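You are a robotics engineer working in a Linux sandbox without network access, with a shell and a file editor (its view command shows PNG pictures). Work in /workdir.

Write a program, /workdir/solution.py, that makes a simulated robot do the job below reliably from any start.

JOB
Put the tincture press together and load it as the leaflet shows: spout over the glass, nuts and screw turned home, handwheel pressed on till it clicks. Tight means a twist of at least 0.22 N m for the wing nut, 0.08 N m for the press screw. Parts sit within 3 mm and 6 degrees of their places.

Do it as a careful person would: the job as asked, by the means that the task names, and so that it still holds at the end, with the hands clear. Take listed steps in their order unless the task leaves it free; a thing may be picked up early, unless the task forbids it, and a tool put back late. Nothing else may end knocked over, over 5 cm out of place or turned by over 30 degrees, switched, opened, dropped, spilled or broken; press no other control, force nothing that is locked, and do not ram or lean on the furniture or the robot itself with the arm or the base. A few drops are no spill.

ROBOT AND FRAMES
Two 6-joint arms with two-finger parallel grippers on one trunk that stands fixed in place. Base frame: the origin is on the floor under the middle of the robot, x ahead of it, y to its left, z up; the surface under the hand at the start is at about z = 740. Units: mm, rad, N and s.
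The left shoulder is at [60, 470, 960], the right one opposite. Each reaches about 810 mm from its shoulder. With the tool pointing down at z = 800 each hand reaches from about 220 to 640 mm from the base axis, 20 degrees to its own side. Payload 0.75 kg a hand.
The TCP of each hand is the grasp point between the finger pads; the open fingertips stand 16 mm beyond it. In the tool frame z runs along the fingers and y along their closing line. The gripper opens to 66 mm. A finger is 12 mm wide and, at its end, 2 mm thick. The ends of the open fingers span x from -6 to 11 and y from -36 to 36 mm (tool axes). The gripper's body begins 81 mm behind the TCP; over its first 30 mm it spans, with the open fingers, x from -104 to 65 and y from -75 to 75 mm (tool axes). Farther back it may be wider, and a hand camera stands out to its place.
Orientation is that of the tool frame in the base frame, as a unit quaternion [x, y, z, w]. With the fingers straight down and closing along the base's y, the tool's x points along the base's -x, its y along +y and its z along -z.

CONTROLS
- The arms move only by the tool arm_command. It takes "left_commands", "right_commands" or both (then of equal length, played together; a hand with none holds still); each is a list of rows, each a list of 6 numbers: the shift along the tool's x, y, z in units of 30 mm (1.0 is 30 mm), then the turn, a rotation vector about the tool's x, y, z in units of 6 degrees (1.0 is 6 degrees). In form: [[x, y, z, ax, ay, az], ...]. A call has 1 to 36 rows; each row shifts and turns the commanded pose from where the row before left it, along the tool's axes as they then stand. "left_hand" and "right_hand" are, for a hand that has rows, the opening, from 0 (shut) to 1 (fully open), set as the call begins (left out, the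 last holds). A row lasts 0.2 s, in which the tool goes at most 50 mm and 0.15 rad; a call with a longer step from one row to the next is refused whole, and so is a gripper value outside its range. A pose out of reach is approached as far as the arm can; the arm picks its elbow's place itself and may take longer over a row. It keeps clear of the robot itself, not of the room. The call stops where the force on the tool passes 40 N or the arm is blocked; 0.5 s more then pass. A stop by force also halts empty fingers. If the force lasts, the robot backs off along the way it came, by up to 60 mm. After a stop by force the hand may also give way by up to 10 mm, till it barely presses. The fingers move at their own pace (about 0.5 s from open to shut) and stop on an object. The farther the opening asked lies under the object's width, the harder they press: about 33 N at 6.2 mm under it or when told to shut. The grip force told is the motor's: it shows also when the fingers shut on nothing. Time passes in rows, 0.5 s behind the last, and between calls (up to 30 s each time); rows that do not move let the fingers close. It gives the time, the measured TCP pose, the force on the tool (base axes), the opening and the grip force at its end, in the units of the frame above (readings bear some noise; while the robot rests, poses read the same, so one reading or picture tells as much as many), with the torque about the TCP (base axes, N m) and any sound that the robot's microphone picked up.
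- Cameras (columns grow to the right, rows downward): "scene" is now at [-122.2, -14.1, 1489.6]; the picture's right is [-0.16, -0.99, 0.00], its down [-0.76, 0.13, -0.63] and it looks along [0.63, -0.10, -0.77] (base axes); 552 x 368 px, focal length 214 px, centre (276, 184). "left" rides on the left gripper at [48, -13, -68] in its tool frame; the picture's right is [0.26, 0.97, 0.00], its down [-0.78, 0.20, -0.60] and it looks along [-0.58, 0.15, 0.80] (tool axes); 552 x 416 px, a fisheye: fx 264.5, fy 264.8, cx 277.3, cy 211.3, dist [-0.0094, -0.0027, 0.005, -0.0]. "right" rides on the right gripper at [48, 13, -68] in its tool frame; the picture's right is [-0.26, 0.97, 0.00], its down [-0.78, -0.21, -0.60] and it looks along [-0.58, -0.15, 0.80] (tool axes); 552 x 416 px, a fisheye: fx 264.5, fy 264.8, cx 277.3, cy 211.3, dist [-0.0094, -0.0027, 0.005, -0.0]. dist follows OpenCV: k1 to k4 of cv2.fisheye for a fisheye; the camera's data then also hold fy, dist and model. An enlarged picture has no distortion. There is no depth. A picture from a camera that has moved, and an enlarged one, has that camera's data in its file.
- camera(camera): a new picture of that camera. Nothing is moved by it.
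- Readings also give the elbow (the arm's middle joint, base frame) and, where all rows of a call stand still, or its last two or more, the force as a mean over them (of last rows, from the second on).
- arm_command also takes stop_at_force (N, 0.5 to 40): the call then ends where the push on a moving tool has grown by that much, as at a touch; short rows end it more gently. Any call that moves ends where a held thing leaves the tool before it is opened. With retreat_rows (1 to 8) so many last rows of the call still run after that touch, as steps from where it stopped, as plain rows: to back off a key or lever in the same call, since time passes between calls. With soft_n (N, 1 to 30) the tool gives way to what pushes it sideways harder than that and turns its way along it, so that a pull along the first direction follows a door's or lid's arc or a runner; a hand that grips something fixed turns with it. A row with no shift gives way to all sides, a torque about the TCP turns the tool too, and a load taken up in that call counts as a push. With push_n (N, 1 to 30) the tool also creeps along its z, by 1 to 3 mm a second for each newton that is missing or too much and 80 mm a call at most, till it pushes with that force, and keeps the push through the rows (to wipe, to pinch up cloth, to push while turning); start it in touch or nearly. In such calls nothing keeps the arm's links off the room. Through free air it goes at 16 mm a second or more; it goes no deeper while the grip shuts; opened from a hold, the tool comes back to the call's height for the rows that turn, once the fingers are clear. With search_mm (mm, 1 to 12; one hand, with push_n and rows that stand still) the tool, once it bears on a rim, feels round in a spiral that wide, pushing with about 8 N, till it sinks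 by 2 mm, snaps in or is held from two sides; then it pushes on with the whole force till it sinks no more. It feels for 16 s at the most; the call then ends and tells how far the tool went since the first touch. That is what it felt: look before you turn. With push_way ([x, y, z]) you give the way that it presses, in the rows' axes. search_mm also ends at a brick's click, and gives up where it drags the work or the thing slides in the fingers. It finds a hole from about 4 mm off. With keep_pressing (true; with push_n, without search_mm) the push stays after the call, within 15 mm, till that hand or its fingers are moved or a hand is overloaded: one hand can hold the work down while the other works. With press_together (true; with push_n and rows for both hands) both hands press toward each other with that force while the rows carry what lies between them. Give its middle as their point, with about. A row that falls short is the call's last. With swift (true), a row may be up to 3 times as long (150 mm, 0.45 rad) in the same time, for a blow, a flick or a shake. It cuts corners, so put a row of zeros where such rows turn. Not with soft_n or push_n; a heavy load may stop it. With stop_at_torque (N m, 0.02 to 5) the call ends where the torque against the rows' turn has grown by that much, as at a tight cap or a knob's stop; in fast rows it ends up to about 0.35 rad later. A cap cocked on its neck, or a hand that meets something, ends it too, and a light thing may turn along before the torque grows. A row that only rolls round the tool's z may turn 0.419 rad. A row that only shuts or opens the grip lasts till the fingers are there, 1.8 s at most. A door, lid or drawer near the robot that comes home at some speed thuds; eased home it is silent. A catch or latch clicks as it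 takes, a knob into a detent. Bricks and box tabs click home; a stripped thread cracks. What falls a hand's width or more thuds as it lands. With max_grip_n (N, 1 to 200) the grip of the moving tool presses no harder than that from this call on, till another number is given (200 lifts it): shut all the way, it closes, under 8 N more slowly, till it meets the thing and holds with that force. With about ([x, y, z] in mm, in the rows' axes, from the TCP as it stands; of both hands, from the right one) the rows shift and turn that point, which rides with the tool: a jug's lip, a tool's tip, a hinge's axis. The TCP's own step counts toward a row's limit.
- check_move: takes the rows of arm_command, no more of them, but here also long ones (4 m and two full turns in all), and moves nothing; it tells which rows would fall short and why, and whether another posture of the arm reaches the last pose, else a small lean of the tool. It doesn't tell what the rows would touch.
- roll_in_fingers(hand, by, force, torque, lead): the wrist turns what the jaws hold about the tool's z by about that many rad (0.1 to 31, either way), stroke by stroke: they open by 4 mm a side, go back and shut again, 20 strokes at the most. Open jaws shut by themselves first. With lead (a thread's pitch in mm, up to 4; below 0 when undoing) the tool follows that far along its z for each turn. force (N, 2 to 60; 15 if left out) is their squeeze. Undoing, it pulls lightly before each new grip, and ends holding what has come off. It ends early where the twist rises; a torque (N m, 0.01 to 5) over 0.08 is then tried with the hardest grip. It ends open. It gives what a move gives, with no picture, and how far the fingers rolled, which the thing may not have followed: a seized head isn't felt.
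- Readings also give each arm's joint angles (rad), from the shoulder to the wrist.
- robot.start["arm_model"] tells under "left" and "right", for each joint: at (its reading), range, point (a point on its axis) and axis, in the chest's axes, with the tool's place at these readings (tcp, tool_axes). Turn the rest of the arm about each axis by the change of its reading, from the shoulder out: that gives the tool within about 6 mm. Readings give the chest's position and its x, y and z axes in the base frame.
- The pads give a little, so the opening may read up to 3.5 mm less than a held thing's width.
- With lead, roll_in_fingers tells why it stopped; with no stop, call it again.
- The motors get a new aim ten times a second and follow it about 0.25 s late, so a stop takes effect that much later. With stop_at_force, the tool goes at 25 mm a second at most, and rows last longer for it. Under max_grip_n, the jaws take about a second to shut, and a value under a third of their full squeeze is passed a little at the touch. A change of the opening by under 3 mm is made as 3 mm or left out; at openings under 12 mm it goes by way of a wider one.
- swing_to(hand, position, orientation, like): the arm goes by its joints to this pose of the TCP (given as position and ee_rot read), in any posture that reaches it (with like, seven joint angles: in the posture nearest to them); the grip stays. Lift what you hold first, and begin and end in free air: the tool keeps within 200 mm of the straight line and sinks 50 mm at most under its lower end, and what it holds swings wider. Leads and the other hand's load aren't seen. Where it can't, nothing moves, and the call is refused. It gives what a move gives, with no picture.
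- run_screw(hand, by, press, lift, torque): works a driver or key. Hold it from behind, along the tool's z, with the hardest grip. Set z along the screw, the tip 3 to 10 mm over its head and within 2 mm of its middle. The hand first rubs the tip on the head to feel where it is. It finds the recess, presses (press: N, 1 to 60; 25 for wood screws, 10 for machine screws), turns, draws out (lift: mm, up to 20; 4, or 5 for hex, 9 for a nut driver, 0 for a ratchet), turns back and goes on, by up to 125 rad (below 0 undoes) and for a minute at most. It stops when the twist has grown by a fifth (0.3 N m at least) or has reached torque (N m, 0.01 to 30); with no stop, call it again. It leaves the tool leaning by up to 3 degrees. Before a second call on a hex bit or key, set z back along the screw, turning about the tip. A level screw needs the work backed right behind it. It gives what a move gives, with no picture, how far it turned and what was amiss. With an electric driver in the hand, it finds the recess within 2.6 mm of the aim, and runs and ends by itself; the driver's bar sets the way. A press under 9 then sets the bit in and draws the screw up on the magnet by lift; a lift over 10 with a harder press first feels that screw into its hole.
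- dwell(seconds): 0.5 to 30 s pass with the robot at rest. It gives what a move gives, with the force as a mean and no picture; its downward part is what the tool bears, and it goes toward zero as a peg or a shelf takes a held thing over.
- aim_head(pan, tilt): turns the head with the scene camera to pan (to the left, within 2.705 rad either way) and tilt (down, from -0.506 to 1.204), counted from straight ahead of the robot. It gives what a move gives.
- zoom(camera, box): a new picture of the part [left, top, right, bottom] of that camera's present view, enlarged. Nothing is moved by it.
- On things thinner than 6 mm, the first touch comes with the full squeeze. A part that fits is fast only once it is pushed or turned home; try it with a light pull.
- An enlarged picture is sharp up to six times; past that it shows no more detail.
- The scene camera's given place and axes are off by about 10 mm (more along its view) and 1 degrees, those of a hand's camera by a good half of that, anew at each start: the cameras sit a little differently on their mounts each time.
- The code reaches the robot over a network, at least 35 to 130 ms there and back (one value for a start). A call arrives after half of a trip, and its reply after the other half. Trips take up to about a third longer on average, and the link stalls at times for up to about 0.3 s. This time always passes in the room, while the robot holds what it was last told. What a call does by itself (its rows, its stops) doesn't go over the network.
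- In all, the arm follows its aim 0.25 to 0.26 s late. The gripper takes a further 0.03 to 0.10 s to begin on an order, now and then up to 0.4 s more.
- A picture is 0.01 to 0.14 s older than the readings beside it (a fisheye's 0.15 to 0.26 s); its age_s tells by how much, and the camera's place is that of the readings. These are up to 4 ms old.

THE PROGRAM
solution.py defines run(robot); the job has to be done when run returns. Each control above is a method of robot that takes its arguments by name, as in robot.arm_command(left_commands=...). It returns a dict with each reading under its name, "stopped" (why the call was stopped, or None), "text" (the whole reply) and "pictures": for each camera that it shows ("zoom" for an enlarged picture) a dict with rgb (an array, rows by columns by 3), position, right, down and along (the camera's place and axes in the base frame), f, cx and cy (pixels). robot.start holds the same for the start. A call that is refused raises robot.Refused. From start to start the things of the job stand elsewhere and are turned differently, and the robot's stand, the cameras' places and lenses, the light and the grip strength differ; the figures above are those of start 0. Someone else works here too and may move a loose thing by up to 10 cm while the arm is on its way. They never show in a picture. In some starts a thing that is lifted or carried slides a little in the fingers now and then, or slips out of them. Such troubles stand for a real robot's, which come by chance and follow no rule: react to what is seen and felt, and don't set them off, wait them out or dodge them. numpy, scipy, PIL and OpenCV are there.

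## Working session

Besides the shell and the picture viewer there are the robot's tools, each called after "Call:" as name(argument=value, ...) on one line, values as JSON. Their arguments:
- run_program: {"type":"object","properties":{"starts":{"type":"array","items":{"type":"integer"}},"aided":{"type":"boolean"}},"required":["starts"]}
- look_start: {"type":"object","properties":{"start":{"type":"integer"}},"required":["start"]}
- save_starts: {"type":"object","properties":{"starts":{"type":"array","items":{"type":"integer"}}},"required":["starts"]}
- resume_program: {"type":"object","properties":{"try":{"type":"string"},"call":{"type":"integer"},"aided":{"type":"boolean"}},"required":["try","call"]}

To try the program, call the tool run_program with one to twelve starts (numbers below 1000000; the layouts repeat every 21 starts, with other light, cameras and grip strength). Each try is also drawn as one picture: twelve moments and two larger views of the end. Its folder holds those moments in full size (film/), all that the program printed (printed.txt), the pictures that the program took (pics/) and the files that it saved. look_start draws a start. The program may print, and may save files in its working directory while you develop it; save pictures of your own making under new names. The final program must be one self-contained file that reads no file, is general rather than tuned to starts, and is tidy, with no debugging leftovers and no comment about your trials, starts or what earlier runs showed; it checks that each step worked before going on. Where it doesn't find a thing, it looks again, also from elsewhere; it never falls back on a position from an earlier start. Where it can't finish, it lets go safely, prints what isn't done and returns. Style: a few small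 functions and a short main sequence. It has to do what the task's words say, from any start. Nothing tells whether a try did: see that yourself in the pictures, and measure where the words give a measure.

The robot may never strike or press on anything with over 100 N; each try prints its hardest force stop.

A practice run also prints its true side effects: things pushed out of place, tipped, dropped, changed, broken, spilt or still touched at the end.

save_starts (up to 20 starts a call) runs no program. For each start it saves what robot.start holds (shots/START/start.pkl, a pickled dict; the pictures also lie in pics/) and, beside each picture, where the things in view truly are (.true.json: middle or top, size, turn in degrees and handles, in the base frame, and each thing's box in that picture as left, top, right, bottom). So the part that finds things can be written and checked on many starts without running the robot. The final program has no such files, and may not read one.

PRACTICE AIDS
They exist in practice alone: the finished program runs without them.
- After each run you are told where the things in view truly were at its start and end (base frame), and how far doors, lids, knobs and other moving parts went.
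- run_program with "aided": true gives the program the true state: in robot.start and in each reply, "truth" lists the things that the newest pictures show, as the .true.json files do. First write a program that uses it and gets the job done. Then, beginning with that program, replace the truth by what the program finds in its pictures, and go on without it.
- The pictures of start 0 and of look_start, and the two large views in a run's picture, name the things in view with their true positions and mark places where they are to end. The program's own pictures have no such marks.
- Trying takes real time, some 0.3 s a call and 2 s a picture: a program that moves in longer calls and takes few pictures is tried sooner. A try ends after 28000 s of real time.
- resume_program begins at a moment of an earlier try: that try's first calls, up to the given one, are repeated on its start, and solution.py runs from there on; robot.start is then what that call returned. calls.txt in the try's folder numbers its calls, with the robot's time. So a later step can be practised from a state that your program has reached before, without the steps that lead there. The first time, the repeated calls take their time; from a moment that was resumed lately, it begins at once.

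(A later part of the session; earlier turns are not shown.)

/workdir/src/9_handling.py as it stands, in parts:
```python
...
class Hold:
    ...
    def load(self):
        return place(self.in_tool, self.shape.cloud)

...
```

Call:
run_program(starts=[252,254,256,257,259,260,261,264,265,268])

```text
start 252: the program ran to its end; ended at 2190 s after 866 calls; force stops 0; side effects: none; picture: runs/050_start252/film.png
truly, at the start (base frame, mm): tincture press base middle [608.0, -79.0, 844.0], turned 93.0 degrees; dram glass middle [322.0, 360.0, 762.0], turned 3.0 degrees; spouted drip pan middle [405.0, 95.0, 749.0], turned 114.0 degrees; grooved drain disc middle [266.0, 125.0, 745.0], turned -76.0 degrees; perforated sleeve middle [325.0, 261.0, 772.0], turned -2.0 degrees; muslin herb bundle middle [412.0, 358.0, 760.0], turned -26.0 degrees; black press plate middle [373.0, -337.0, 757.0], turned -75.0 degrees; green crossbar middle [332.0, -155.0, 751.0], turned 94.0 degrees; wing nut middle [377.0, -9.0, 748.0], turned -178.0 degrees; wing nut middle [438.0, -98.0, 748.0], turned -107.0 degrees; press screw middle [468.0, -268.0, 803.0], turned -73.0 degrees; red handwheel middle [234.0, -338.0, 750.0], turned -23.0 degrees; press screw holder middle [468.0, -268.0, 760.0], turned -73.0 degrees
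truly, at the end (base frame, mm): tincture press base middle [355.0, -42.0, 844.0], turned 86.0 degrees; dram glass middle [412.0, -46.0, 770.0], turned 164.0 degrees; spouted drip pan middle [346.0, -42.0, 805.0], turned 86.0 degrees; grooved drain disc middle [327.0, -41.0, 805.0], turned 130.0 degrees; perforated sleeve middle [326.0, -41.0, 832.0], turned 130.0 degrees; black press plate middle [326.0, -40.0, 867.0], turned 12.0 degrees; green crossbar middle [329.0, -40.0, 926.0], turned -94.0 degrees; wing nut middle [334.0, 34.0, 942.0], turned -155.0 degrees; wing nut middle [324.0, -115.0, 942.0], turned 147.0 degrees; press screw middle [329.0, -40.0, 934.0], turned -138.0 degrees; red handwheel middle [329.0, -40.0, 990.0], turned -136.0 degrees; press screw holder middle [467.0, -269.0, 760.0], turned -73.0 degrees
real 2550 1 setbacks 695 MB

start 254: the program ran to its end; ended at 2329 s after 939 calls; force stops 0; side effects: none; picture: runs/050_start254/film.png
truly, at the start (base frame, mm): tincture press base middle [590.0, 25.0, 844.0], turned 105.0 degrees; dram glass middle [354.0, 24.0, 762.0], turned 57.0 degrees; spouted drip pan middle [617.0, 290.0, 749.0], turned -11.0 degrees; grooved drain disc middle [340.0, 332.0, 745.0], turned 64.0 degrees; perforated sleeve middle [432.0, 286.0, 772.0], turned -83.0 degrees; muslin herb bundle middle [395.0, 426.0, 760.0], turned -117.0 degrees; black press plate middle [405.0, 191.0, 757.0], turned -80.0 degrees; green crossbar middle [390.0, -330.0, 751.0], turned -150.0 degrees; wing nut middle [293.0, -157.0, 748.0], turned -3.0 degrees; wing nut middle [347.0, -123.0, 748.0], turned -81.0 degrees; press screw middle [596.0, -152.0, 803.0], turned -124.0 degrees; red handwheel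 middle [435.0, -216.0, 750.0], turned 68.0 degrees; press screw holder middle [596.0, -153.0, 760.0], turned -124.0 degrees
truly, at the end (base frame, mm): tincture press base middle [371.0, 53.0, 844.0], turned 101.0 degrees; dram glass middle [427.0, 63.0, 770.0], turned 145.0 degrees; spouted drip pan middle [361.0, 51.0, 805.0], turned 100.0 degrees; grooved drain disc middle [343.0, 48.0, 805.0], turned -120.0 degrees; perforated sleeve middle [343.0, 48.0, 832.0], turned 3.0 degrees; black press plate middle [342.0, 48.0, 867.0], turned -118.0 degrees; green crossbar middle [344.0, 48.0, 926.0], turned 100.0 degrees; wing nut middle [331.0, 122.0, 942.0], turned -125.0 degrees; wing nut middle [359.0, -25.0, 942.0], turned -168.0 degrees; press screw middle [344.0, 48.0, 934.0], turned -109.0 degrees; red handwheel middle [344.0, 48.0, 990.0], turned 161.0 degrees
real 2752 1 setbacks 301 MB

start 256: the program ran to its end; ended at 2097 s after 858 calls; force stops 0; side effects: none; picture: runs/050_start256/film.png
truly, at the start (base frame, mm): tincture press base middle [501.0, 42.0, 844.0], turned -81.0 degrees; dram glass middle [278.0, 266.0, 762.0], turned -155.0 degrees; spouted drip pan middle [492.0, 327.0, 749.0], turned -69.0 degrees; grooved drain disc middle [246.0, 131.0, 745.0], turned -15.0 degrees; perforated sleeve middle [262.0, 450.0, 772.0], turned 111.0 degrees; muslin herb bundle middle [457.0, 522.0, 760.0], turned 6.0 degrees; black press plate middle [333.0, -250.0, 757.0], turned -150.0 degrees; green crossbar middle [328.0, 85.0, 751.0], turned -97.0 degrees; wing nut middle [230.0, 16.0, 748.0], turned -93.0 degrees; wing nut middle [582.0, -121.0, 748.0], turned 70.0 degrees; press screw middle [481.0, -136.0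, 803.0], turned -89.0 degrees; red handwheel middle [315.0, -153.0, 750.0], turned 15.0 degrees; press screw holder middle [481.0, -136.0, 760.0], turned -89.0 degrees
truly, at the end (base frame, mm): tincture press base middle [350.0, 107.0, 844.0], turned -160.0 degrees; dram glass middle [330.0, 160.0, 770.0], turned -179.0 degrees; spouted drip pan middle [353.0, 98.0, 805.0], turned -161.0 degrees; perforated sleeve middle [359.0, 80.0, 832.0], turned 12.0 degrees; black press plate middle [360.0, 79.0, 867.0], turned 6.0 degrees; green crossbar middle [359.0, 81.0, 926.0], turned -160.0 degrees; wing nut middle [429.0, 108.0, 942.0], turned 51.0 degrees; wing nut middle [288.0, 57.0, 942.0], turned -114.0 degrees; press screw middle [359.0, 81.0, 934.0], turned -159.0 degrees; red handwheel middle [359.0, 81.0, 990.0], turned -159.0 degrees
real 2425 1 setbacks 451 MB

start 257: the program ran to its end; ended at 2197 s after 904 calls; force stops 0; side effects: none; picture: runs/050_start257/film.png
truly, at the start (base frame, mm): tincture press base middle [492.0, -82.0, 844.0], turned -77.0 degrees; dram glass middle [316.0, 395.0, 762.0], turned 29.0 degrees; spouted drip pan middle [337.0, 113.0, 749.0], turned -80.0 degrees; grooved drain disc middle [275.0, 274.0, 745.0], turned 174.0 degrees; perforated sleeve middle [480.0, 206.0, 772.0], turned -7.0 degrees; muslin herb bundle middle [364.0, 243.0, 760.0], turned 175.0 degrees; black press plate middle [286.0, -30.0, 757.0], turned 11.0 degrees; green crossbar middle [323.0, -304.0, 751.0], turned 84.0 degrees; wing nut middle [310.0, -127.0, 748.0], turned 33.0 degrees; wing nut middle [297.0, -501.0, 748.0], turned 45.0 degrees; press screw middle [595.0, -303.0, 803.0], turned -126.0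 degrees; red handwheel middle [250.0, -351.0, 750.0], turned -93.0 degrees; press screw holder middle [595.0, -303.0, 760.0], turned -126.0 degrees
truly, at the end (base frame, mm): tincture press base middle [341.0, -133.0, 844.0], turned -7.0 degrees; dram glass middle [335.0, -191.0, 770.0], turned 9.0 degrees; spouted drip pan middle [341.0, -125.0, 805.0], turned -9.0 degrees; grooved drain disc middle [344.0, -107.0, 805.0], turned -160.0 degrees; perforated sleeve middle [345.0, -107.0, 832.0], turned -176.0 degrees; muslin herb bundle middle [343.0, -108.0, 830.0], turned -176.0 degrees; black press plate middle [345.0, -106.0, 867.0], turned -100.0 degrees; green crossbar middle [344.0, -108.0, 926.0], turned 173.0 degrees; wing nut middle [270.0, -98.0, 942.0], turned 69.0 degrees; wing nut middle [419.0, -117.0, 942.0], turned -143.0 degrees; press screw middle [344.0, -108.0, 934.0], turned 9.0 degrees; red handwheel middle [344.0, -108.0, 990.0], turned -172.0 degrees
real 2574 0 setbacks 611 MB

start 259: the program ran to its end; ended at 2672 s after 1045 calls; force stops 0; side effects: none; picture: runs/050_start259/film.png
truly, at the start (base frame, mm): tincture press base middle [535.0, 136.0, 844.0], turned -91.0 degrees; dram glass middle [321.0, 313.0, 762.0], turned -74.0 degrees; spouted drip pan middle [602.0, 427.0, 749.0], turned 101.0 degrees; grooved drain disc middle [314.0, 219.0, 745.0], turned 161.0 degrees; perforated sleeve middle [437.0, 414.0, 772.0], turned 74.0 degrees; muslin herb bundle middle [473.0, 505.0, 760.0], turned 91.0 degrees; black press plate middle [405.0, -101.0, 757.0], turned -179.0 degrees; green crossbar middle [483.0, -35.0, 751.0], turned 1.0 degrees; wing nut middle [331.0, -40.0, 748.0], turned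 -81.0 degrees; wing nut middle [335.0, 110.0, 748.0], turned 166.0 degrees; press screw middle [627.0, -110.0, 803.0], turned -88.0 degrees; red handwheel middle [354.0, -239.0, 750.0], turned -32.0 degrees; press screw holder middle [627.0, -111.0, 760.0], turned -88.0 degrees
truly, at the end (base frame, mm): tincture press base middle [366.0, -44.0, 844.0], turned 81.0 degrees; dram glass middle [423.0, -53.0, 770.0], turned 79.0 degrees; spouted drip pan middle [357.0, -43.0, 805.0], turned 81.0 degrees; grooved drain disc middle [339.0, -40.0, 805.0], turned -162.0 degrees; perforated sleeve middle [339.0, -39.0, 832.0], turned -69.0 degrees; black press plate middle [339.0, -38.0, 867.0], turned 52.0 degrees; green crossbar middle [340.0, -39.0, 926.0], turned 81.0 degrees; wing nut middle [328.0, -113.0, 942.0], turned 156.0 degrees; wing nut middle [352.0, 35.0, 942.0], turned -126.0 degrees; press screw middle [340.0, -39.0, 934.0], turned -23.0 degrees; red handwheel middle [340.0, -39.0, 990.0], turned -113.0 degrees
real 2875 3 setbacks 693 MB

start 260: the program ran to its end; ended at 2824 s after 1137 calls; force stops 0; side effects: none; picture: runs/050_start260/film.png
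truly, at the start (base frame, mm): tincture press base middle [604.0, 2.0, 844.0], turned 101.0 degrees; dram glass middle [375.0, 311.0, 762.0], turned -168.0 degrees; spouted drip pan middle [548.0, 227.0, 749.0], turned -96.0 degrees; grooved drain disc middle [437.0, 455.0, 745.0], turned 33.0 degrees; perforated sleeve middle [336.0, 218.0, 772.0], turned 114.0 degrees; muslin herb bundle middle [331.0, -37.0, 760.0], turned 160.0 degrees; black press plate middle [389.0, -186.0, 757.0], turned 155.0 degrees; green crossbar middle [664.0, -267.0, 751.0], turned 80.0 degrees; wing nut middle [454.0, 13.0, 748.0], turned 88.0 degrees; wing nut middle [420.0, -379.0, 748.0], turned 46.0 degrees; press screw middle [575.0, -289.0, 803.0], turned -122.0 degrees; red handwheel middle [281.0, -243.0, 750.0], turned -55.0 degrees; press screw holder middle [575.0, -289.0, 760.0], turned -122.0 degrees
truly, at the end (base frame, mm): tincture press base middle [355.0, 94.0, 844.0], turned 97.0 degrees; dram glass middle [412.0, 102.0, 770.0], turned 155.0 degrees; spouted drip pan middle [346.0, 95.0, 805.0], turned 100.0 degrees; perforated sleeve middle [328.0, 93.0, 832.0], turned 59.0 degrees; black press plate middle [328.0, 94.0, 867.0], turned -94.0 degrees; green crossbar middle [329.0, 92.0, 926.0], turned 97.0 degrees; wing nut middle [320.0, 165.0, 942.0], turned 37.0 degrees; wing nut middle [339.0, 17.0, 942.0], turned 155.0 degrees; press screw middle [329.0, 92.0, 934.0], turned -37.0 degrees; red handwheel middle [329.0, 92.0, 990.0], turned -127.0 degrees
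real 3049 5 setbacks 712 MB

start 261: the program ran to its end; ended at 2819 s after 1162 calls; force stops 0; side effects: none; picture: runs/050_start261/film.png
truly, at the start (base frame, mm): tincture press base middle [499.0, -51.0, 844.0], turned -75.0 degrees; dram glass middle [280.0, 159.0, 762.0], turned -58.0 degrees; spouted drip pan middle [576.0, 169.0, 749.0], turned -120.0 degrees; grooved drain disc middle [442.0, 123.0, 745.0], turned -77.0 degrees; perforated sleeve middle [541.0, 401.0, 772.0], turned -66.0 degrees; muslin herb bundle middle [334.0, 407.0, 760.0], turned 115.0 degrees; black press plate middle [306.0, 42.0, 757.0], turned 62.0 degrees; green crossbar middle [553.0, -329.0, 751.0], turned -170.0 degrees; wing nut middle [315.0, -153.0, 748.0], turned -22.0 degrees; wing nut middle [467.0, -239.0, 748.0], turned 73.0 degrees; press screw middle [554.0, -241.0, 803.0], turned -77.0 degrees; red handwheel middle [409.0, -419.0, 750.0], turned -27.0 degrees; press screw holder middle [554.0, -241.0, 760.0], turned -77.0 degrees
truly, at the end (base frame, mm): tincture press base middle [412.0, -153.0, 844.0], turned -45.0 degrees; dram glass middle [371.0, -193.0, 770.0], turned -120.0 degrees; spouted drip pan middle [419.0, -147.0, 805.0], turned -43.0 degrees; perforated sleeve middle [431.0, -132.0, 832.0], turned 141.0 degrees; muslin herb bundle middle [431.0, -131.0, 830.0], turned -21.0 degrees; black press plate middle [432.0, -132.0, 867.0], turned -106.0 degrees; green crossbar middle [430.0, -133.0, 926.0], turned 135.0 degrees; wing nut middle [378.0, -81.0, 942.0], turned 47.0 degrees; wing nut middle [483.0, -188.0, 942.0], turned -102.0 degrees; press screw middle [430.0, -133.0, 934.0], turned -16.0 degrees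; red handwheel middle [430.0, -133.0, 990.0], turned 164.0 degrees
real 2856 3 setbacks 584 MB

start 264: the program ran to its end; ended at 2045 s after 858 calls; force stops 0; side effects: none; picture: runs/050_start264/film.png
truly, at the start (base frame, mm): tincture press base middle [535.0, 17.0, 844.0], turned -107.0 degrees; dram glass middle [323.0, 3.0, 762.0], turned 54.0 degrees; spouted drip pan middle [589.0, 347.0, 749.0], turned 176.0 degrees; grooved drain disc middle [447.0, 200.0, 745.0], turned 142.0 degrees; perforated sleeve middle [341.0, 149.0, 772.0], turned 82.0 degrees; muslin herb bundle middle [329.0, 400.0, 760.0], turned 158.0 degrees; black press plate middle [321.0, -112.0, 757.0], turned -86.0 degrees; green crossbar middle [655.0, -215.0, 751.0], turned 68.0 degrees; wing nut middle [322.0, -341.0, 748.0], turned 90.0 degrees; wing nut middle [492.0, -350.0, 748.0], turned -143.0 degrees; press screw middle [475.0, -220.0, 803.0], turned -56.0 degrees; red handwheel middle [400.0, -477.0, 750.0], turned -7.0 degrees; press screw holder middle [475.0, -220.0, 760.0], turned -56.0 degrees
truly, at the end (base frame, mm): tincture press base middle [374.0, -44.0, 844.0], turned 82.0 degrees; dram glass middle [432.0, -53.0, 770.0], turned -54.0 degrees; spouted drip pan middle [365.0, -43.0, 805.0], turned 81.0 degrees; grooved drain disc middle [347.0, -41.0, 805.0], turned -1.0 degrees; perforated sleeve middle [346.0, -41.0, 832.0], turned -143.0 degrees; black press plate middle [345.0, -40.0, 867.0], turned -77.0 degrees; green crossbar middle [348.0, -40.0, 926.0], turned 82.0 degrees; wing nut middle [359.0, 34.0, 942.0], turned 127.0 degrees; wing nut middle [338.0, -114.0, 942.0], turned -23.0 degrees; press screw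 middle [348.0, -40.0, 934.0], turned 172.0 degrees; red handwheel middle [348.0, -40.0, 990.0], turned 172.0 degrees; press screw holder middle [473.0, -220.0, 760.0], turned -56.0 degrees
real 2481 0 setbacks 303 MB

start 265: the program ran to its end; ended at 2814 s after 1163 calls; force stops 0; side effects: none; picture: runs/050_start265/film.png
truly, at the start (base frame, mm): tincture press base middle [483.0, 137.0, 844.0], turned -100.0 degrees; dram glass middle [469.0, 499.0, 762.0], turned -10.0 degrees; spouted drip pan middle [612.0, 412.0, 749.0], turned -40.0 degrees; grooved drain disc middle [328.0, 272.0, 745.0], turned -14.0 degrees; perforated sleeve middle [401.0, 398.0, 772.0], turned -161.0 degrees; muslin herb bundle middle [445.0, 303.0, 760.0], turned -157.0 degrees; black press plate middle [419.0, -231.0, 757.0], turned -18.0 degrees; green crossbar middle [645.0, 116.0, 751.0], turned -91.0 degrees; wing nut middle [388.0, -33.0, 748.0], turned -151.0 degrees; wing nut middle [529.0, -9.0, 748.0], turned -17.0 degrees; press screw middle [567.0, -89.0, 803.0], turned -72.0 degrees; red handwheel middle [452.0, -117.0, 750.0], turned -119.0 degrees; press screw holder middle [567.0, -89.0, 760.0], turned -72.0 degrees
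truly, at the end (base frame, mm): tincture press base middle [355.0, 126.0, 844.0], turned -179.0 degrees; dram glass middle [354.0, 184.0, 770.0], turned 144.0 degrees; spouted drip pan middle [357.0, 117.0, 805.0], turned 179.0 degrees; grooved drain disc middle [357.0, 99.0, 805.0], turned -87.0 degrees; perforated sleeve middle [356.0, 98.0, 832.0], turned -129.0 degrees; black press plate middle [357.0, 98.0, 867.0], turned 103.0 degrees; green crossbar middle [355.0, 99.0, 926.0], turned 1.0 degrees; wing nut middle [281.0, 99.0, 942.0], turned -118.0 degrees; wing nut middle [431.0, 101.0, 942.0], turned 45.0 degrees; press screw middle [355.0, 99.0, 934.0], turned -104.0 degrees; red handwheel middle [355.0, 99.0, 990.0], turned -13.0 degrees
real 2877 8 setbacks 661 MB

start 268: the program ran to its end; ended at 2241 s after 935 calls; force stops 0; side effects: none; picture: runs/050_start268/film.png
truly, at the start (base frame, mm): tincture press base middle [509.0, -2.0, 844.0], turned -93.0 degrees; dram glass middle [269.0, 5.0, 762.0], turned -133.0 degrees; spouted drip pan middle [520.0, 238.0, 749.0], turned 11.0 degrees; grooved drain disc middle [395.0, 212.0, 745.0], turned 131.0 degrees; perforated sleeve middle [350.0, 316.0, 772.0], turned -91.0 degrees; muslin herb bundle middle [351.0, 414.0, 760.0], turned 125.0 degrees; black press plate middle [361.0, 23.0, 757.0], turned -70.0 degrees; green crossbar middle [681.0, -192.0, 751.0], turned 81.0 degrees; wing nut middle [300.0, -155.0, 748.0], turned 74.0 degrees; wing nut middle [383.0, -56.0, 748.0], turned 62.0 degrees; press screw middle [558.0, -205.0, 803.0], turned -93.0 degrees; red handwheel middle [482.0, -311.0, 750.0], turned 107.0 degrees; press screw holder middle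 [558.0, -205.0, 760.0], turned -93.0 degrees
truly, at the end (base frame, mm): tincture press base middle [380.0, -130.0, 844.0], turned -177.0 degrees; dram glass middle [376.0, -72.0, 770.0], turned -140.0 degrees; spouted drip pan middle [379.0, -138.0, 805.0], turned -177.0 degrees; grooved drain disc middle [380.0, -156.0, 805.0], turned 164.0 degrees; perforated sleeve middle [379.0, -156.0, 832.0], turned 3.0 degrees; muslin herb bundle middle [380.0, -159.0, 830.0], turned -22.0 degrees; black press plate middle [379.0, -156.0, 867.0], turned -49.0 degrees; green crossbar middle [381.0, -156.0, 926.0], turned 3.0 degrees; wing nut middle [307.0, -161.0, 942.0], turned -72.0 degrees; wing nut middle [457.0, -152.0, 942.0], turned -75.0 degrees; press screw middle [381.0, -156.0, 934.0], turned 18.0 degrees; red handwheel middle [381.0, -156.0, 990.0], turned 108.0 degrees
real 2661 3 setbacks 452 MB
```

```bash
cd /workdir; cp -r src /tmp/src_050; ls runs/050_start268 runs/050_start268/film | head -40; cat runs/050_start268/printed.txt | cut -c1-300; grep -h -E "SETBACK" runs/050_start*/notes.txt | cut -c1-150; cat nn.sh
```

```text
runs/050_start268:
calls.txt
film
film.png
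log.pkl
notes.txt
pics
printed.txt
solution.py
state.pkl

runs/050_start268/film:
00_0s.png
01_56s.png
02_137s.png
03_234s.png
04_348s.png
05_488s.png
06_774s.png
07_1072s.png
08_1320s.png
09_1550s.png
10_1917s.png
11_2241s.png
real 2661 3 setbacks 452 MB
300 SETBACK the pan has slid in the hand 
132 SETBACK the wing nut is not in the hand as it should be 
146 SETBACK the wing nut is not where it was 
113 SETBACK the plate is not where it was 
201 SETBACK the right arm was stopped: stopped in row 4 (right hand): the held thing left the tool; the commanded pose is now the measured one 
439 SETBACK the base is not where it was 
101 SETBACK the left arm was stopped: stopped in row 10 (left hand): the held thing left the tool; the commanded pose is now the measured one 
200 SETBACK the wing nut is not in the hand as it should be 
444 SETBACK the pan has slid in the hand 
493 SETBACK the pan did not go into its place 
566 SETBACK the sleeve has slid in the hand 
278 SETBACK the wing nut is not where it was 
464 SETBACK the pan is not where it was 
592 SETBACK the sleeve does not go down 
89 SETBACK the crossbar is not where it was 
117 SETBACK the crossbar is not where it was 
144 SETBACK the crossbar is not where it was 
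205 SETBACK the wing nut has slid in the hand 
379 SETBACK the glass is not where it was 
406 SETBACK the left arm is at the end of its reach 
497 SETBACK the pan did not go into its place 
548 SETBACK the pan did not go into its place 
169 SETBACK the wing nut is not where it was 
322 SETBACK the glass is not where it was 
451 SETBACK the sleeve did not go into its place 
#!/bin/bash
# nn.sh run [from to] : outline of the notes, or all of them between two calls
f=/workdir/runs/$1/notes.txt
if [ -z "$2" ]; then grep -E "^[0-9]+ (plan|SETBACK|SLID|slid|post|search|CHECKPOINT step)|Error" $f | grep -v "CHECK" | cut -c1-${W:-130}; else awk -v a=$2 -v b=$3 '$1>=a && $1<=b' $f | grep -v CHECKPOINT | cut -c1-${W:-150}; fi
```

```bash
cd /workdir; for r in runs/050_start*; do echo "== $r"; grep -E "SITS" $r/notes.txt | awk '{$1="";$2="";print}' | uniq | tr '\n' ';' | sed 's/  */ /g' | cut -c1-1100; echo; done
```

```text
== runs/050_start252
 glass [414.4 4.2 0.5 0. ] -8.2; glass [ 0.8 -0.2 0.4 0. ] -0.2; pan [272.9 51.6 0.5 11.6] -55.6; pan [271. 52.7 0.7 12.4] -56.7; pan [ 0.7 -0.5 0.4 0.1] -0.5; disc [174.2 52.9 0.7 0. ] -56.9; disc [ 1.2 -1. 0.3 0. ] -1.0; sleeve [300.3 57.9 1.6 0. ] -61.9; sleeve [1.1 0.1 0.2 0. ] 0.1; bundle [407.4 64.4 0.2 0. ] -68.4; bundle [0. 0. 0. 0.] 0.0; plate [304.1 109.6 0.6 0. ] -113.6; plate [ 1.7 -0.1 0. 0. ] -0.1; crossbar [193.3 170. 0.4 61.5] -174.0; crossbar [ 0.4 -0.8 0.2 0.2] -0.8; wing nut [120. 190.1 0.3 0. ] -194.1; wing nut [ 0.8 -2.9 0.1 0. ] 8.1; wing nut [0.6 2.1 0.2 0. ] 2.1; wing nut [296. 187. 0.2 0. ] -191.0; wing nut [ 0.3 -3.8 0.3 0. ] 7.2; wing nut [1.7 0.5 0.5 0. ] 0.5; press screw [268.2 129. 0.2 0. ] -133.0; press screw [ 0.1 -3.9 0.4 0. ] 14.1; press screw [ 0.6 -0.8 0.3 0. ] -0.8; handwheel [314.9 236.4 0.2 23.6] -240.4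; handwheel [ 0.3 -4.5 0.6 0.1] 0.5; handwheel [1.4 0.5 0.5 0.4] 0.5;

== runs/050_start254
 glass [190.6 4.4 0.7 0. ] -8.4; glass [0.5 0. 0.1 0. ] 0.0; pan [380.3 48.4 0.5 112.1] -52.4; pan [1. 0.2 0.3 1. ] 0.2; disc [285.5 52.6 0.4 0. ] -56.6; disc [ 0.8 -0.6 0.1 0. ] -0.6; sleeve [254.5 55.4 0.8 0. ] -59.4; sleeve [ 0.8 -0.5 0.2 0. ] -0.5; bundle [382.2 63.7 0.7 0. ] -67.7; bundle [ 0. -0. 0. 0.] -0.0; plate [276.1 108.1 0.6 0. ] -112.1; plate [ 0.5 -0.4 0.3 0. ] -0.4; crossbar [382.3 169.1 0.3 70.1] -173.1; crossbar [0.1 0.1 0.2 0.3] 0.1; wing nut [206.9 184.9 0.3 0. ] -188.9; wing nut [ 0.9 -2.4 1.2 0. ] 8.6; wing nut [0.8 0.2 0.5 0. ] 0.2; wing nut [327.1 189. 0.2 0. ] -193.0; wing nut [ 1. -2.5 0.1 0. ] 8.5; wing nut [0.6 2. 0.3 0. ] 2.0; press screw [323.6 129. 0.2 0. ] -133.0; press screw [ 0.5 -3.7 0.3 0. ] 14.3; press screw [0.2 0.3 0.4 0. ] 0.3; handwheel [280.9 236.7 0.4 3.6] -240.7; handwheel [ 0.6 -4.5 0.4 0.2] 0.5; handwheel [0.4 1.2 0.3 0.1] 1.2;

== runs/050_start256
 glass [118. 4.1 0.6 0. ] -8.1; glass [0.6 0.3 0.5 0. ] 0.3; pan [294.6 49.2 0.5 91.7] -53.2; pan [ 0.3 -0. 0.3 0.5] -0.0; disc [192.1 55.7 0.4 0. ] -59.7; disc [ 1. -1. 0.5 0. ] -1.0; sleeve [381.4 57. 0.2 0. ] -61.0; sleeve [0.7 0.2 0.1 0. ] 0.2; bundle [451.8 63.6 0.4 0. ] -67.6; bundle [0. 0. 0. 0.] 0.0; plate [332.1 109.3 0.4 0. ] -113.3; plate [ 0.4 -0.1 0.1 0. ] -0.1; crossbar [349.2 171.6 0.1 10.1] -175.6; crossbar [0.6 1. 0.9 0. ] 1.0; wing nut [126.4 186.3 0.2 0. ] -190.3; wing nut [ 0.9 -2.7 0.4 0. ] 8.3; wing nut [1. 1. 0.5 0. ] 1.0; wing nut [250.6 186.7 0.6 0. ] -190.7; wing nut [ 0.8 -4. 0.4 0. ] 7.0; wing nut [1.3 1.3 0.6 0. ] 1.3; press screw [219.4 128.4 0.5 0. ] -132.4; press screw [ 0.9 -4.4 0.3 0. ] 13.6; press screw [ 0.5 -0.9 0.4 0. ] -0.9; handwheel [240.7 236.9 0.2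 6. ] -240.9; handwheel [ 0.9 -4.6 0.1 0.3] 0.6; handwheel [ 1.1 -0.6 0.2 0.5] -0.6;

== runs/050_start257
 glass [110.3 3.4 0.4 0. ] -7.4; glass [ 0.7 -0.1 0.6 0. ] -0.1; pan [223.1 50.3 0.3 73. ] -54.3; pan [ 1.5 -1.9 0.3 1.7] -2.1; disc [388.9 57.7 0.3 0. ] -61.7; disc [ 0.9 -1.5 0.1 0. ] -2.5; sleeve [338.3 56.4 1.7 0. ] -60.4; sleeve [ 1.2 -0.6 0.5 0. ] -0.6; bundle [349.1 66.4 0.7 0. ] -70.4; bundle [0. 0. 0. 0.] 0.0; plate [155.9 108.6 0.3 0. ] -112.6; plate [ 0.9 -0.3 0.2 0. ] -0.3; crossbar [269.2 167.5 1. 3. ] -171.5; crossbar [ 0.2 -0.3 0.2 0. ] -0.3; wing nut [375. 185.3 0.5 0. ] -189.3; wing nut [ 1. -3.9 0.2 0. ] 7.1; wing nut [0.7 0.1 0.2 0. ] 0.1; wing nut [182.7 183.5 0.6 0. ] -187.5; wing nut [ 0.5 -2.8 0.1 0. ] 8.2; wing nut [0.7 0.5 0.1 0. ] 0.5; press screw [318. 129.7 0.6 0. ] -133.7; press screw [ 0.4 -5.4 0.4 0. ] 12.6; press screw [ 0.8 -1.7 0.3 0. ] -1.7; handwheel [261.5 235. 0.1 11.9] -239.0; handwheel [ 0.6 -4.6 0.5 0.2] 0.6; handwheel [ 1.1 -0.2 0.4 0.1] -0.2;

== runs/050_start259
 glass [542.7 4. 1. 0. ] -8.0; glass [ 0.1 -0.4 0.8 0. ] -0.4; pan [523.9 51.6 0.5 20.6] -55.6; pan [523.2 51.5 0.5 21.5] -55.5; pan [ 1.2 -0. 0.3 0.6] -0.0; disc [452.3 55.7 0.2 0. ] -59.7; disc [ 2. -1. 0.2 0. ] -1.0; sleeve [464.3 57.5 0.2 0. ] -61.5; sleeve [2.5 0.1 0.3 0. ] 0.1; bundle [560.1 65.4 0.4 0. ] -69.4; bundle [0. 0. 0. 0.] 0.0; plate [196.1 106. 0.7 0. ] -110.0; plate [ 0.6 -0.7 0.2 0. ] -0.7; crossbar [211.6 170.5 0.7 3.4] -174.5; crossbar [ 0.1 -0.3 0. 0.2] -0.3; wing nut [369.7 184.6 0.3 0. ] -188.6; wing nut [ 0.1 -3.2 0.4 0. ] 7.8; wing nut [0.8 1.1 0.5 0. ] 1.1; wing nut [502.5 186.2 0.3 0. ] -190.2; wing nut [ 1.4 -2.2 0.5 0. ] 8.8; wing nut [1.2 0.7 0.9 0. ] 0.7; press screw [296.6 128.4 0.3 0. ] -132.4; press screw [ 0.6 -3.4 0.2 0. ] 14.6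; press screw [ 0.3 -1.6 0.3 0. ] -1.6; handwheel [201.4 234.9 0.6 8.8] -238.9; handwheel [ 0.4 -4.5 0.3 0.1] 0.5; handwheel [1.1 0.8 0.3 0.2] 0.8;

== runs/050_start260
 glass [213.3 4.7 1. 0. ] -8.7; glass [0.7 0.5 0.3 0. ] 0.5; pan [285.7 49.3 0.3 77.1] -53.3; pan [291.9 49.4 0.3 110.4] -53.4; pan [0.2 1. 0.3 8.4] 1.0; pan [0.7 0.7 0.4 8.5] 0.7; pan [0.5 0.4 0.4 8.2] 0.4; pan [0.7 0.5 0.5 1.9] 0.5; disc [379.6 50.2 0.1 0. ] -54.2; disc [ 1.4 -0.1 0.2 0. ] -0.1; sleeve [264. 54.7 2.4 0. ] -58.7; sleeve [266.9 54.5 3.6 0. ] -58.5; sleeve [ 1.3 -0.3 0.2 0. ] -0.3; bundle [284.6 65.8 0.3 0. ] -69.8; bundle [ 0. -0. 0. 0.] -0.0; plate [284.6 106.2 0.1 0. ] -110.2; plate [ 2.4 -0.4 0.4 0. ] -0.4; crossbar [398.1 170.2 0.6 53.3] -174.2; crossbar [ 0. -0.3 0.2 0.2] -0.3; wing nut [284.3 184.5 0.2 0. ] -188.5; wing nut [ 2.1 -2.1 0.3 0. ] 8.9; wing nut [0.9 2.3 0.7 0. ] 2.3; wing nut [392.6 184. 0.3 0. ] -188.0; wing nut [ 0.6 -1.9 1. 0. ] 9.1; wing nut [0.5 0.9 0.3 0. ] 0.9; press screw [414.7 127.5 0.5 0. ] -131.5; press screw [ 0.2 -3.2 0.4 0. ] 14.8; press screw [ 0.3 -0.7 0.1 0. ] -0.7; handwheel [339.1 234.1 0.4 18.4] -238.1; handwheel [ 0.7 -4.7 0.3 0. ] 1.3; handwheel [1.6 0.2 0.4 0.5] 0.2;

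== runs/050_start261
 glass [364.7 3.9 0.7 0. ] -7.9; glass [0.5 0.3 0.1 0. ] 0.3; pan [188.5 53.3 0.6 49.8] -57.3; pan [217.8 53.1 0.5 59.5] -57.1; pan [ 1.1 -0.9 0.4 0.4] -0.9; disc [216.2 55.6 0.1 0. ] -59.6; disc [ 1. -0.5 0.2 0. ] -0.5; sleeve [263.3 57.5 0.2 0. ] -61.5; sleeve [276.8 59.5 0.5 0. ] -63.5; sleeve [ 0.8 -1. 0.1 0. ] -1.0; bundle [297.4 66.1 0.7 0. ] -70.1; bundle [0. 0. 0. 0.] 0.0; plate [214.3 108.4 0.2 0. ] -112.4; plate [ 0.5 -1. 0.5 0. ] -1.0; crossbar [236.5 171.3 0.9 87.3] -175.3; crossbar [ 0.2 -0.2 0.2 0. ] -0.2; wing nut [121.8 188.3 0.2 0. ] -192.3; wing nut [ 1.2 -3.7 0.2 0. ] 7.3; wing nut [0.7 0.4 0.6 0. ] 0.4; wing nut [190.8 182.3 0.1 0. ] -186.3; wing nut [ 1.1 -2.9 0.4 0. ] 8.1; wing nut [1.1 1.1 0.3 0. ] 1.1; press screw [158.7 129.3 0.3 0. ] -133.3; press screw [ 0.4 -4.8 0.2 0. ] 13.2; press screw [ 0.5 -1.5 0.4 0. ] -1.5; handwheel [285.1 234.7 0.3 11.1] -238.7; handwheel [ 0.6 -4.5 0.4 0. ] 0.5; handwheel [1. 0.3 0.4 0.1] 0.3;

== runs/050_start264
 glass [210.1 3. 0.4 0. ] -7.0; glass [0.2 0. 0.1 0. ] 0.0; pan [440.8 50.3 0.4 94.7] -54.3; pan [1.3 0.2 0.4 0.9] 0.2; disc [316. 55.7 0.4 0. ] -59.7; disc [ 0.9 -0.7 0.1 0. ] -0.7; sleeve [340.9 58.2 0.4 0. ] -62.2; sleeve [ 0.7 -0.1 0.1 0. ] -0.1; bundle [439.4 66. 0. 0. ] -70.0; bundle [0. 0. 0. 0.] 0.0; plate [244.2 106.7 0.1 0. ] -110.7; plate [ 1.4 -0.3 0.1 0. ] -0.3; crossbar [354.6 172.6 0.3 14.2] -176.6; crossbar [0.1 0.2 0.1 0.1] 0.2; wing nut [272.5 185.1 0.6 0. ] -189.1; wing nut [ 1.6 -2.9 0.5 0. ] 8.1; wing nut [1.3 1.5 0.6 0. ] 1.5; wing nut [363.7 185.1 0.3 0. ] -189.1; wing nut [ 0.5 -3.8 0.3 0. ] 7.2; wing nut [1. 1. 0. 0.] 1.0; press screw [220.7 129.9 0.2 0. ] -133.9; press screw [ 0.3 -4. 0.3 0. ] 14.0; press screw [ 0.3 -0.9 0.5 0. ] -0.9; handwheel [439.5 236.2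 0.5 1.5] -240.2; handwheel [ 0.5 -4.6 0.7 0.1] 1.4; handwheel [0.5 1.2 0.7 0.1] 1.2;

== runs/050_start265
 glass [336.8 2.5 0.5 0. ] -6.5; glass [430.2 2.2 0.7 0. ] -6.2; glass [357.5 2.7 1.2 0. ] -6.7; glass [1. 0.4 0.1 0. ] 0.4; pan [424. 48.4 0.4 139.8] -52.4; pan [0.2 0.6 0.1 9.7] 0.6; pan [ 0.1 0.8 0.1 10.6] 0.8; pan [ 0.6 1.2 0.2 10.5] 1.2; pan [14.5 6.9 1. 2. ] 6.9; pan [14.1 6.7 1.3 2.4] 6.7; pan [14.5 3.4 1.8 0.9] 3.4; pan [ 1. -0.4 0.4 0.6] -0.4; disc [176.2 54.5 0.4 0. ] -58.5; disc [ 1.5 -1.1 0.2 0. ] -1.1; sleeve [301.7 57. 0.1 0. ] -61.0; sleeve [2.3 0.2 0.4 0. ] 0.2; bundle [222.6 63.8 0.3 0. ] -67.8; bundle [0. 0. 0. 0.] 0.0; plate [335.7 109.7 0.2 0. ] -113.7; plate [ 1.2 -1.4 0.5 0. ] -2.6; crossbar [225.3 174.4 1. 74.6] -178.4; crossbar [0.2 0.6 0.4 0.2] 0.6; wing nut [194.2 183.5 0.3 0. ] -187.5; wing nut [ 1.4 -2.5 0.3 0. ] 8.5; wing nut [0.9 2.1 0.2 0. ] 2.1; wing nut [323.5 185.7 0.5 0. ] -189.7; wing nut [ 1.5 -2.6 0.1 0. ] 8.4; wing nut [0.7 1.1 0.3 0. ] 1.1; press screw [291. 127.8 1.1 0. ] -131.8; press screw [ 1. -3.4 0.3 0. ] 14.6; press screw [ 0.1 -1.5 0.5 0. ] -2.5; handwheel [235.2 237. 0.2 15.8] -241.0; handwheel [ 1.8 -3.5 0.2 0.1] -0.5; handwheel [ 1.4

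== runs/050_start268
 glass [135.2 4. 0.3 0. ] -8.0; glass [113.1 3.2 0.7 0. ] -7.2; glass [0.5 0.4 0.5 0. ] 0.4; pan [431.7 47.9 0.4 134.2] -51.9; pan [0.3 0.3 0.1 2.1] 0.3; disc [217. 56.3 0.1 0. ] -60.3; disc [ 1. -0.9 0.4 0. ] -0.9; sleeve [272.5 56.3 0.2 0. ] -60.3; sleeve [5.9 5.1 0.5 0. ] 5.1; sleeve [6.5 8.7 0.9 0. ] 8.7; sleeve [ 2.3 -0.3 0.2 0. ] -0.3; bundle [573.9 62.5 0.4 0. ] -66.5; bundle [0. 0. 0. 0.] 0.0; plate [125.5 108.3 0.2 0. ] -112.3; plate [2.1 0.1 0.2 0. ] 0.1; crossbar [316.2 171.9 0.6 50. ] -175.9; crossbar [0.1 0.5 0.7 0.1] 0.5; wing nut [193.9 187. 0.5 0. ] -191.0; wing nut [ 0.7 -3.5 0.4 0. ] 7.5; wing nut [ 0.2 -1.1 0.3 0. ] -1.1; wing nut [283.7 186.8 0.3 0. ] -190.8; wing nut [ 0.9 -2.8 0.4 0. ] 8.2; wing nut [ 0.4 -0.2 0.4 0. ] -0.2; press screw [184.9 130.6 0.2 0. ] -134.6; press screw [ 0.7 -5.5 0.3 0. ] 12.5; press screw [ 0.8 -1.8 0.3 0. ] -2.2; handwheel [184.5 238.2 0.3 0.6] -242.2; handwheel [ 0.5 -3.6 0.1 0.5] -0.4; handwheel [ 0.9 -0.5 0.1 0.5] -0.5;
```

```bash
cd /workdir; ls shots | head; f=$(ls shots/*/pics/*.true.json | head -1); head -c 900 $f; echo; python3 - <<'EOF'
import pickle,glob
for f in sorted(glob.glob('runs/*/log.pkl')):
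    try: L=pickle.load(open(f,'rb'))
    except Exception as e: continue
    n=sum(bool(x[2].get('truth')) for x in L)
    if n: print(f,len(L),n)
EOF
```

```text
0
1
10
11
12
13
14
15
16
17
{"time_s": 0.0, "things": [{"name": "tincture press base", "centre": [608.0, -79.0, 844.0], "size": [200.0, 172.0, 209.0], "yaw": 93.0, "tilt": 0, "foot_top_z": [740.0, 949.0], "box": [161, 202, 229, 328]}, {"name": "dram glass", "centre": [322.0, 360.0, 762.0], "size": [42.0, 42.0, 44.0], "yaw": 3.0, "tilt": 0, "foot_top_z": [740.0, 784.0], "box": [424, 140, 457, 174]}, {"name": "spouted drip pan", "centre": [405.0, 95.0, 749.0], "size": [100.0, 136.0, 18.0], "yaw": 114.0, "tilt": 0, "foot_top_z": [740.0, 758.0], "box": [246, 120, 313, 196]}, {"name": "grooved drain disc", "centre": [266.0, 125.0, 745.0], "size": [58.0, 58.0, 10.0], "yaw": -76.0, "tilt": 0, "foot_top_z": [740.0, 750.0], "box": [302, 60, 345, 102]}, {"name": "perforated sleeve", "centre": [325.0, 261.0, 772.0], "size": [66.0, 66.0, 65.0], "yaw": -2.0, "tilt": 0, "foot_top_z": [740.0, 805.0], "box": [370, 117, 428, 175]},
runs/005_start6/log.pkl 57 57
runs/006_start6/log.pkl 26 26
runs/007_start6/log.pkl 184 184
runs/008_start6/log.pkl 148 148
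runs/008_start7/log.pkl 148 148
runs/008_start8/log.pkl 148 148
runs/010_start6/log.pkl 28 28
runs/012_start6/log.pkl 34 34
runs/013_start6/log.pkl 41 41
runs/014_start0/log.pkl 46 46
runs/014_start11/log.pkl 47 47
runs/014_start13/log.pkl 49 49
runs/014_start14/log.pkl 47 47
runs/014_start15/log.pkl 47 47
runs/014_start17/log.pkl 48 48
runs/014_start2/log.pkl 47 47
runs/014_start3/log.pkl 47 47
runs/014_start4/log.pkl 48 48
runs/014_start5/log.pkl 50 50
runs/014_start7/log.pkl 49 49
runs/014_start9/log.pkl 46 46
runs/015_start1/log.pkl 176 176
runs/015_start14/log.pkl 121 121
runs/015_start3/log.pkl 170 170
runs/015_start6/log.pkl 154 154
runs/017_start14/log.pkl 277 277
runs/018_start14/log.pkl 1 1
runs/019_start14/log.pkl 79 79
runs/020_start14/log.pkl 24 24
runs/021_start14/log.pkl 17 17
runs/022_start14/log.pkl 39 39
runs/023_start14/log.pkl 24 24
runs/024_start14/log.pkl 68 68
runs/025_start14/log.pkl 110 110
runs/026_start14/log.pkl 48 48
runs/027_start14/log.pkl 41 41
runs/028_start14/log.pkl 11 11
```

View /workdir/runs/050_start260/film.png

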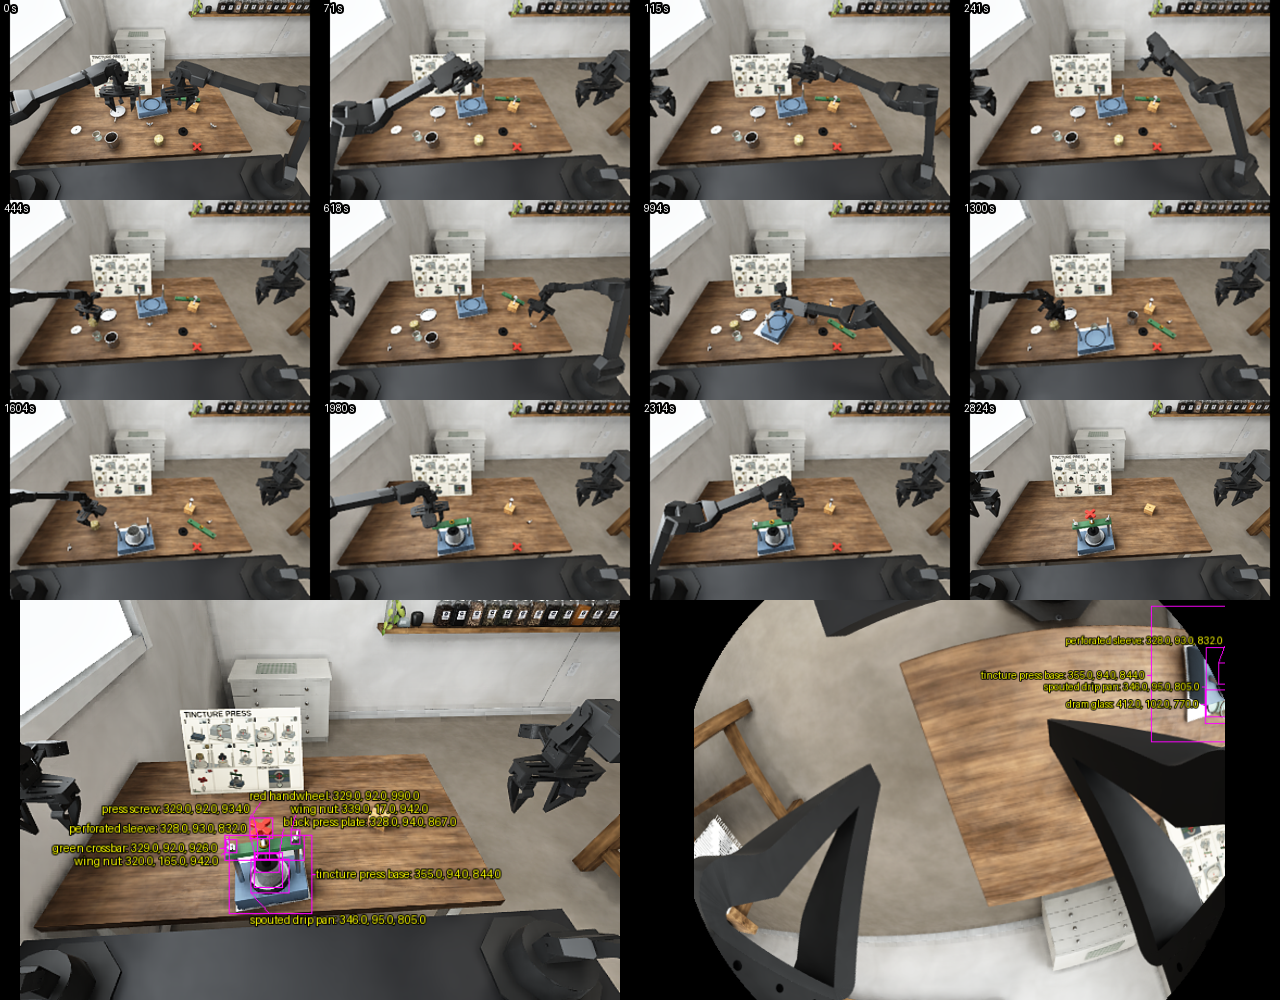

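```bash
cd /workdir; cat > dev/offs.py <<'EOF'
import re,sys,numpy as np
np.set_printoptions(precision=1,suppress=True,linewidth=200)
SEAT={'glass':(0,-57.6),'pan':(0,26.8),'disc':(0,26.8),'sleeve':(0,26.8),'bundle':(0,26.8),'plate':(0,26.8),'bar':(0,26.8)}
def R(d): a=np.radians(d); return np.array([[np.cos(a),-np.sin(a)],[np.sin(a),np.cos(a)]])
rows={k:[] for k in SEAT}
for line in open(sys.argv[1]):
    w=line.split(); name=w[0]; d={}
    for item in ' '.join(w[1:]).split(';'):
        t=item.split(); d[t[0]]=np.array(t[1:],float)
    b=d['base']; out=[]
    for k,s in SEAT.items():
        if k in d:
            p=d[k][:2].copy()
            if k=='pan': p+=R(d[k][2])@[0,18]
            o=R(-b[2])@(p-b[:2])-s; rows[k].append(o); out.append('%s %5.1f %5.1f'%(k,*o))
        else: out.append(' '*(len(k)+12))
    print(name,' | '.join(out))
for k,v in rows.items(): v=np.array(v); print(k,len(v),'mean',v.mean(0),'sd',v.std(0),'max',np.hypot(*v.T).max().round(1))
EOF
cat > dev/end050.txt <<'EOF'
252 base 355 -42 86; glass 412 -46; pan 346 -42 86; disc 327 -41; sleeve 326 -41; plate 326 -40; bar 329 -40
254 base 371 53 101; glass 427 63; pan 361 51 100; disc 343 48; sleeve 343 48; plate 342 48; bar 344 48
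256 base 350 107 -160; glass 330 160; pan 353 98 -161; sleeve 359 80; plate 360 79; bar 359 81
257 base 341 -133 -7; glass 335 -191; pan 341 -125 -9; disc 344 -107; sleeve 345 -107; bundle 343 -108; plate 345 -106; bar 344 -108
259 base 366 -44 81; glass 423 -53; pan 357 -43 81; disc 339 -40; sleeve 339 -39; plate 339 -38; bar 340 -39
260 base 355 94 97; glass 412 102; pan 346 95 100; sleeve 328 93; plate 328 94; bar 329 92
261 base 412 -153 -45; glass 371 -193; pan 419 -147 -43; sleeve 431 -132; bundle 431 -131; plate 432 -132; bar 430 -133
264 base 374 -44 82; glass 432 -53; pan 365 -43 81; disc 347 -41; sleeve 346 -41; plate 345 -40; bar 348 -40
265 base 355 126 -179; glass 354 184; pan 357 117 179; disc 357 99; sleeve 356 98; plate 357 98; bar 355 99
268 base 380 -130 -177; glass 376 -72; pan 379 -138 -177; disc 380 -156; sleeve 379 -156; bundle 380 -159; plate 379 -156; bar 381 -156
EOF
python3 dev/offs.py dev/end050.txt; ./nn.sh 050_start256 | head -30
```

```text
252 glass  -0.0   0.5 | pan  -0.6   0.2 | disc  -1.0   1.2 | sleeve  -1.0   2.2 |                    | plate  -0.0   2.3 | bar   0.2  -0.7
254 glass  -0.9   0.7 | pan   0.3   1.4 | disc   0.4   1.6 | sleeve   0.4   1.6 |                    | plate   0.6   2.6 | bar   0.2   0.7
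256 glass   0.7   1.0 | pan   0.6   0.7 |                  | sleeve   0.8   1.6 |                    | plate   0.2   2.9 | bar   0.4   0.7
257 glass   1.1  -0.7 | pan  -0.3  -0.9 | disc  -0.2  -0.6 | sleeve   0.8  -0.5 | bundle  -1.1  -1.7 | plate   0.7   0.5 | bar  -0.1  -1.6
259 glass   0.0  -0.1 | pan  -0.4   0.2 | disc  -0.3   0.5 | sleeve   0.7   0.6 |                    | plate   1.7   0.8 | bar   0.9  -0.3
260 glass   1.0   0.0 | pan   1.1  -0.0 |                  | sleeve   2.3   0.1 |                    | plate   3.3  -0.0 | bar   1.2  -0.8
261 glass  -0.7   0.3 | pan   0.1   0.4 |                  | sleeve  -1.4   1.5 | bundle  -2.1   2.2 | plate  -0.7   2.2 | bar  -1.4   0.1
264 glass  -0.8  -1.1 | pan   0.1   0.2 | disc  -0.8   0.4 | sleeve  -0.9   1.3 |                    | plate  -0.1   2.5 | bar   0.3  -0.5
265 glass  -0.0  -0.4 | pan  -1.2   0.2 | disc  -1.5   0.2 | sleeve  -0.5   1.2 |                    | plate  -1.5   1.2 | bar   0.5   0.2
268 glass   1.0  -0.5 | pan   1.4  -0.9 | disc   1.4  -0.8 | sleeve   2.4  -0.9 | bundle   1.5   2.2 | plate   2.4  -0.9 | bar   0.4  -0.8
glass 10 mean [ 0.1 -0. ] sd [0.7 0.6] max 1.4
pan 10 mean [0.1 0.2] sd [0.8 0.6] max 1.7
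disc 7 mean [-0.3  0.4] sd [0.9 0.8] max 1.7
sleeve 10 mean [0.4 0.9] sd [1.3 1. ] max 2.5
bundle 3 mean [-0.6  0.9] sd [1.5 1.8] max 3.0
plate 10 mean [0.7 1.4] sd [1.4 1.2] max 3.3
bar 10 mean [ 0.3 -0.3] sd [0.7 0.7] max 1.6
73 slide 214 ('l', '68+16', [-259.0, 88.0]) [345. 106.] turn -83 short -21
73 plan disc left [245.7 130.4] goal [372. 272. 740.] cost 1+0+16 tilt 0.00
93 plan crossbar left [327.3  84.1] goal [436. 424. 740.] cost 0+0+0 tilt 0.00
111 plan holder [-31.2  18. ] 14.653063681422164 inf
111 plan press screw right [ 481.3 -135.6] goal [ 450.1 -117.6  743.7] cost 0+0+0 tilt 0.00
119 post 20.9
121 slid 35.0 of 36.0 20.9 [ 8.1  6.4 -1. ] [ 3.9 -3.5 -1.5] None
126 plan wing nut right [ 572.4 -117.5]  [290.6 -10.5 748.5] cost 15+15+63 tilt 0.55
146 SETBACK the wing nut is not where it was 
154 slide 179 ('l', '43+18', [-199.0, 88.0]) ('r', '27+7', [-40.0, -20.0]) [353.2  99.3] turn -70 short -23
154 slide 171 ('l', '68+16', [-259.0, 88.0]) [345. 106.] turn -83 short -21
154 plan wing nut left [287.7  -6.1] goal [278.  -66.  741.7] cost 17+24+11 tilt 0.45
173 plan wing nut left [240.6  14.3]  [235.1  89.2 748.5] cost 10+14+64 tilt 0.10
191 plan wing nut left [233.5  86. ] goal [310.  324.  743.3] cost 18+20+6 tilt 0.85
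217 post 13.6
244 slid 273.0 of 273.0 13.6 [14.7 -8.5 -9.1] [27.4 14.1 -1.7] None
249 SLID [-4.7 -0.2  1.4  0.  -0.2  4.4] short -22 margin 28.0
264 plan glass left [276.4 265.8] goal [330.2 161.  748. ] cost 2+7+0 tilt 0.19
285 plan pan left [508.6 335.1] goal [358.8  81.7 797.3] cost 7+5+0 tilt 0.00
307 plan disc left [371. 273.] goal [359.3  81.7 801.1] cost 0+16+0 tilt 0.00
331 plan sleeve left [259.8 449.5] goal [359.4  81.5 801. ] cost 6+3+0 tilt 0.00
363 plan bundle left [454.7 522.9] goal [359.7  81.3 852.5] cost 0+0+0 tilt 0.00
387 plan plate right [ 333.  -249.6] goal [359.7  81.8 850.3] cost 7+10+0 tilt 0.60
413 plan crossbar left [436.4 422.5] goal [359.2  81.4 914.9] cost 0+0+0 tilt 0.00
442 plan wing nut left [277.1 -69.9] goal [289.3  56.  939.5] cost 7+3+0 tilt 0.19
463 search [-0.3  0.4  8.8] [ 0.7 -1.7  3.4] : [-0.5, 0.4, -9.0]
579 plan wing nut left [308.  325.6] goal [430.7 106.7 938.8] cost 2+3+0 tilt 0.19
601 search [-0.2  1.   8.9] [ 0.2 -2.5  2. ] : [0.0, 3.2, -10.6]
719 plan press screw right [ 451.  -117.9] goal [359.3  81.4 893.4] cost 7+10+0 tilt 0.59
802 plan handwheel right [ 316.3 -155.1]  [298. -74. 740.] cost 0+0+31 tilt 0.01
```

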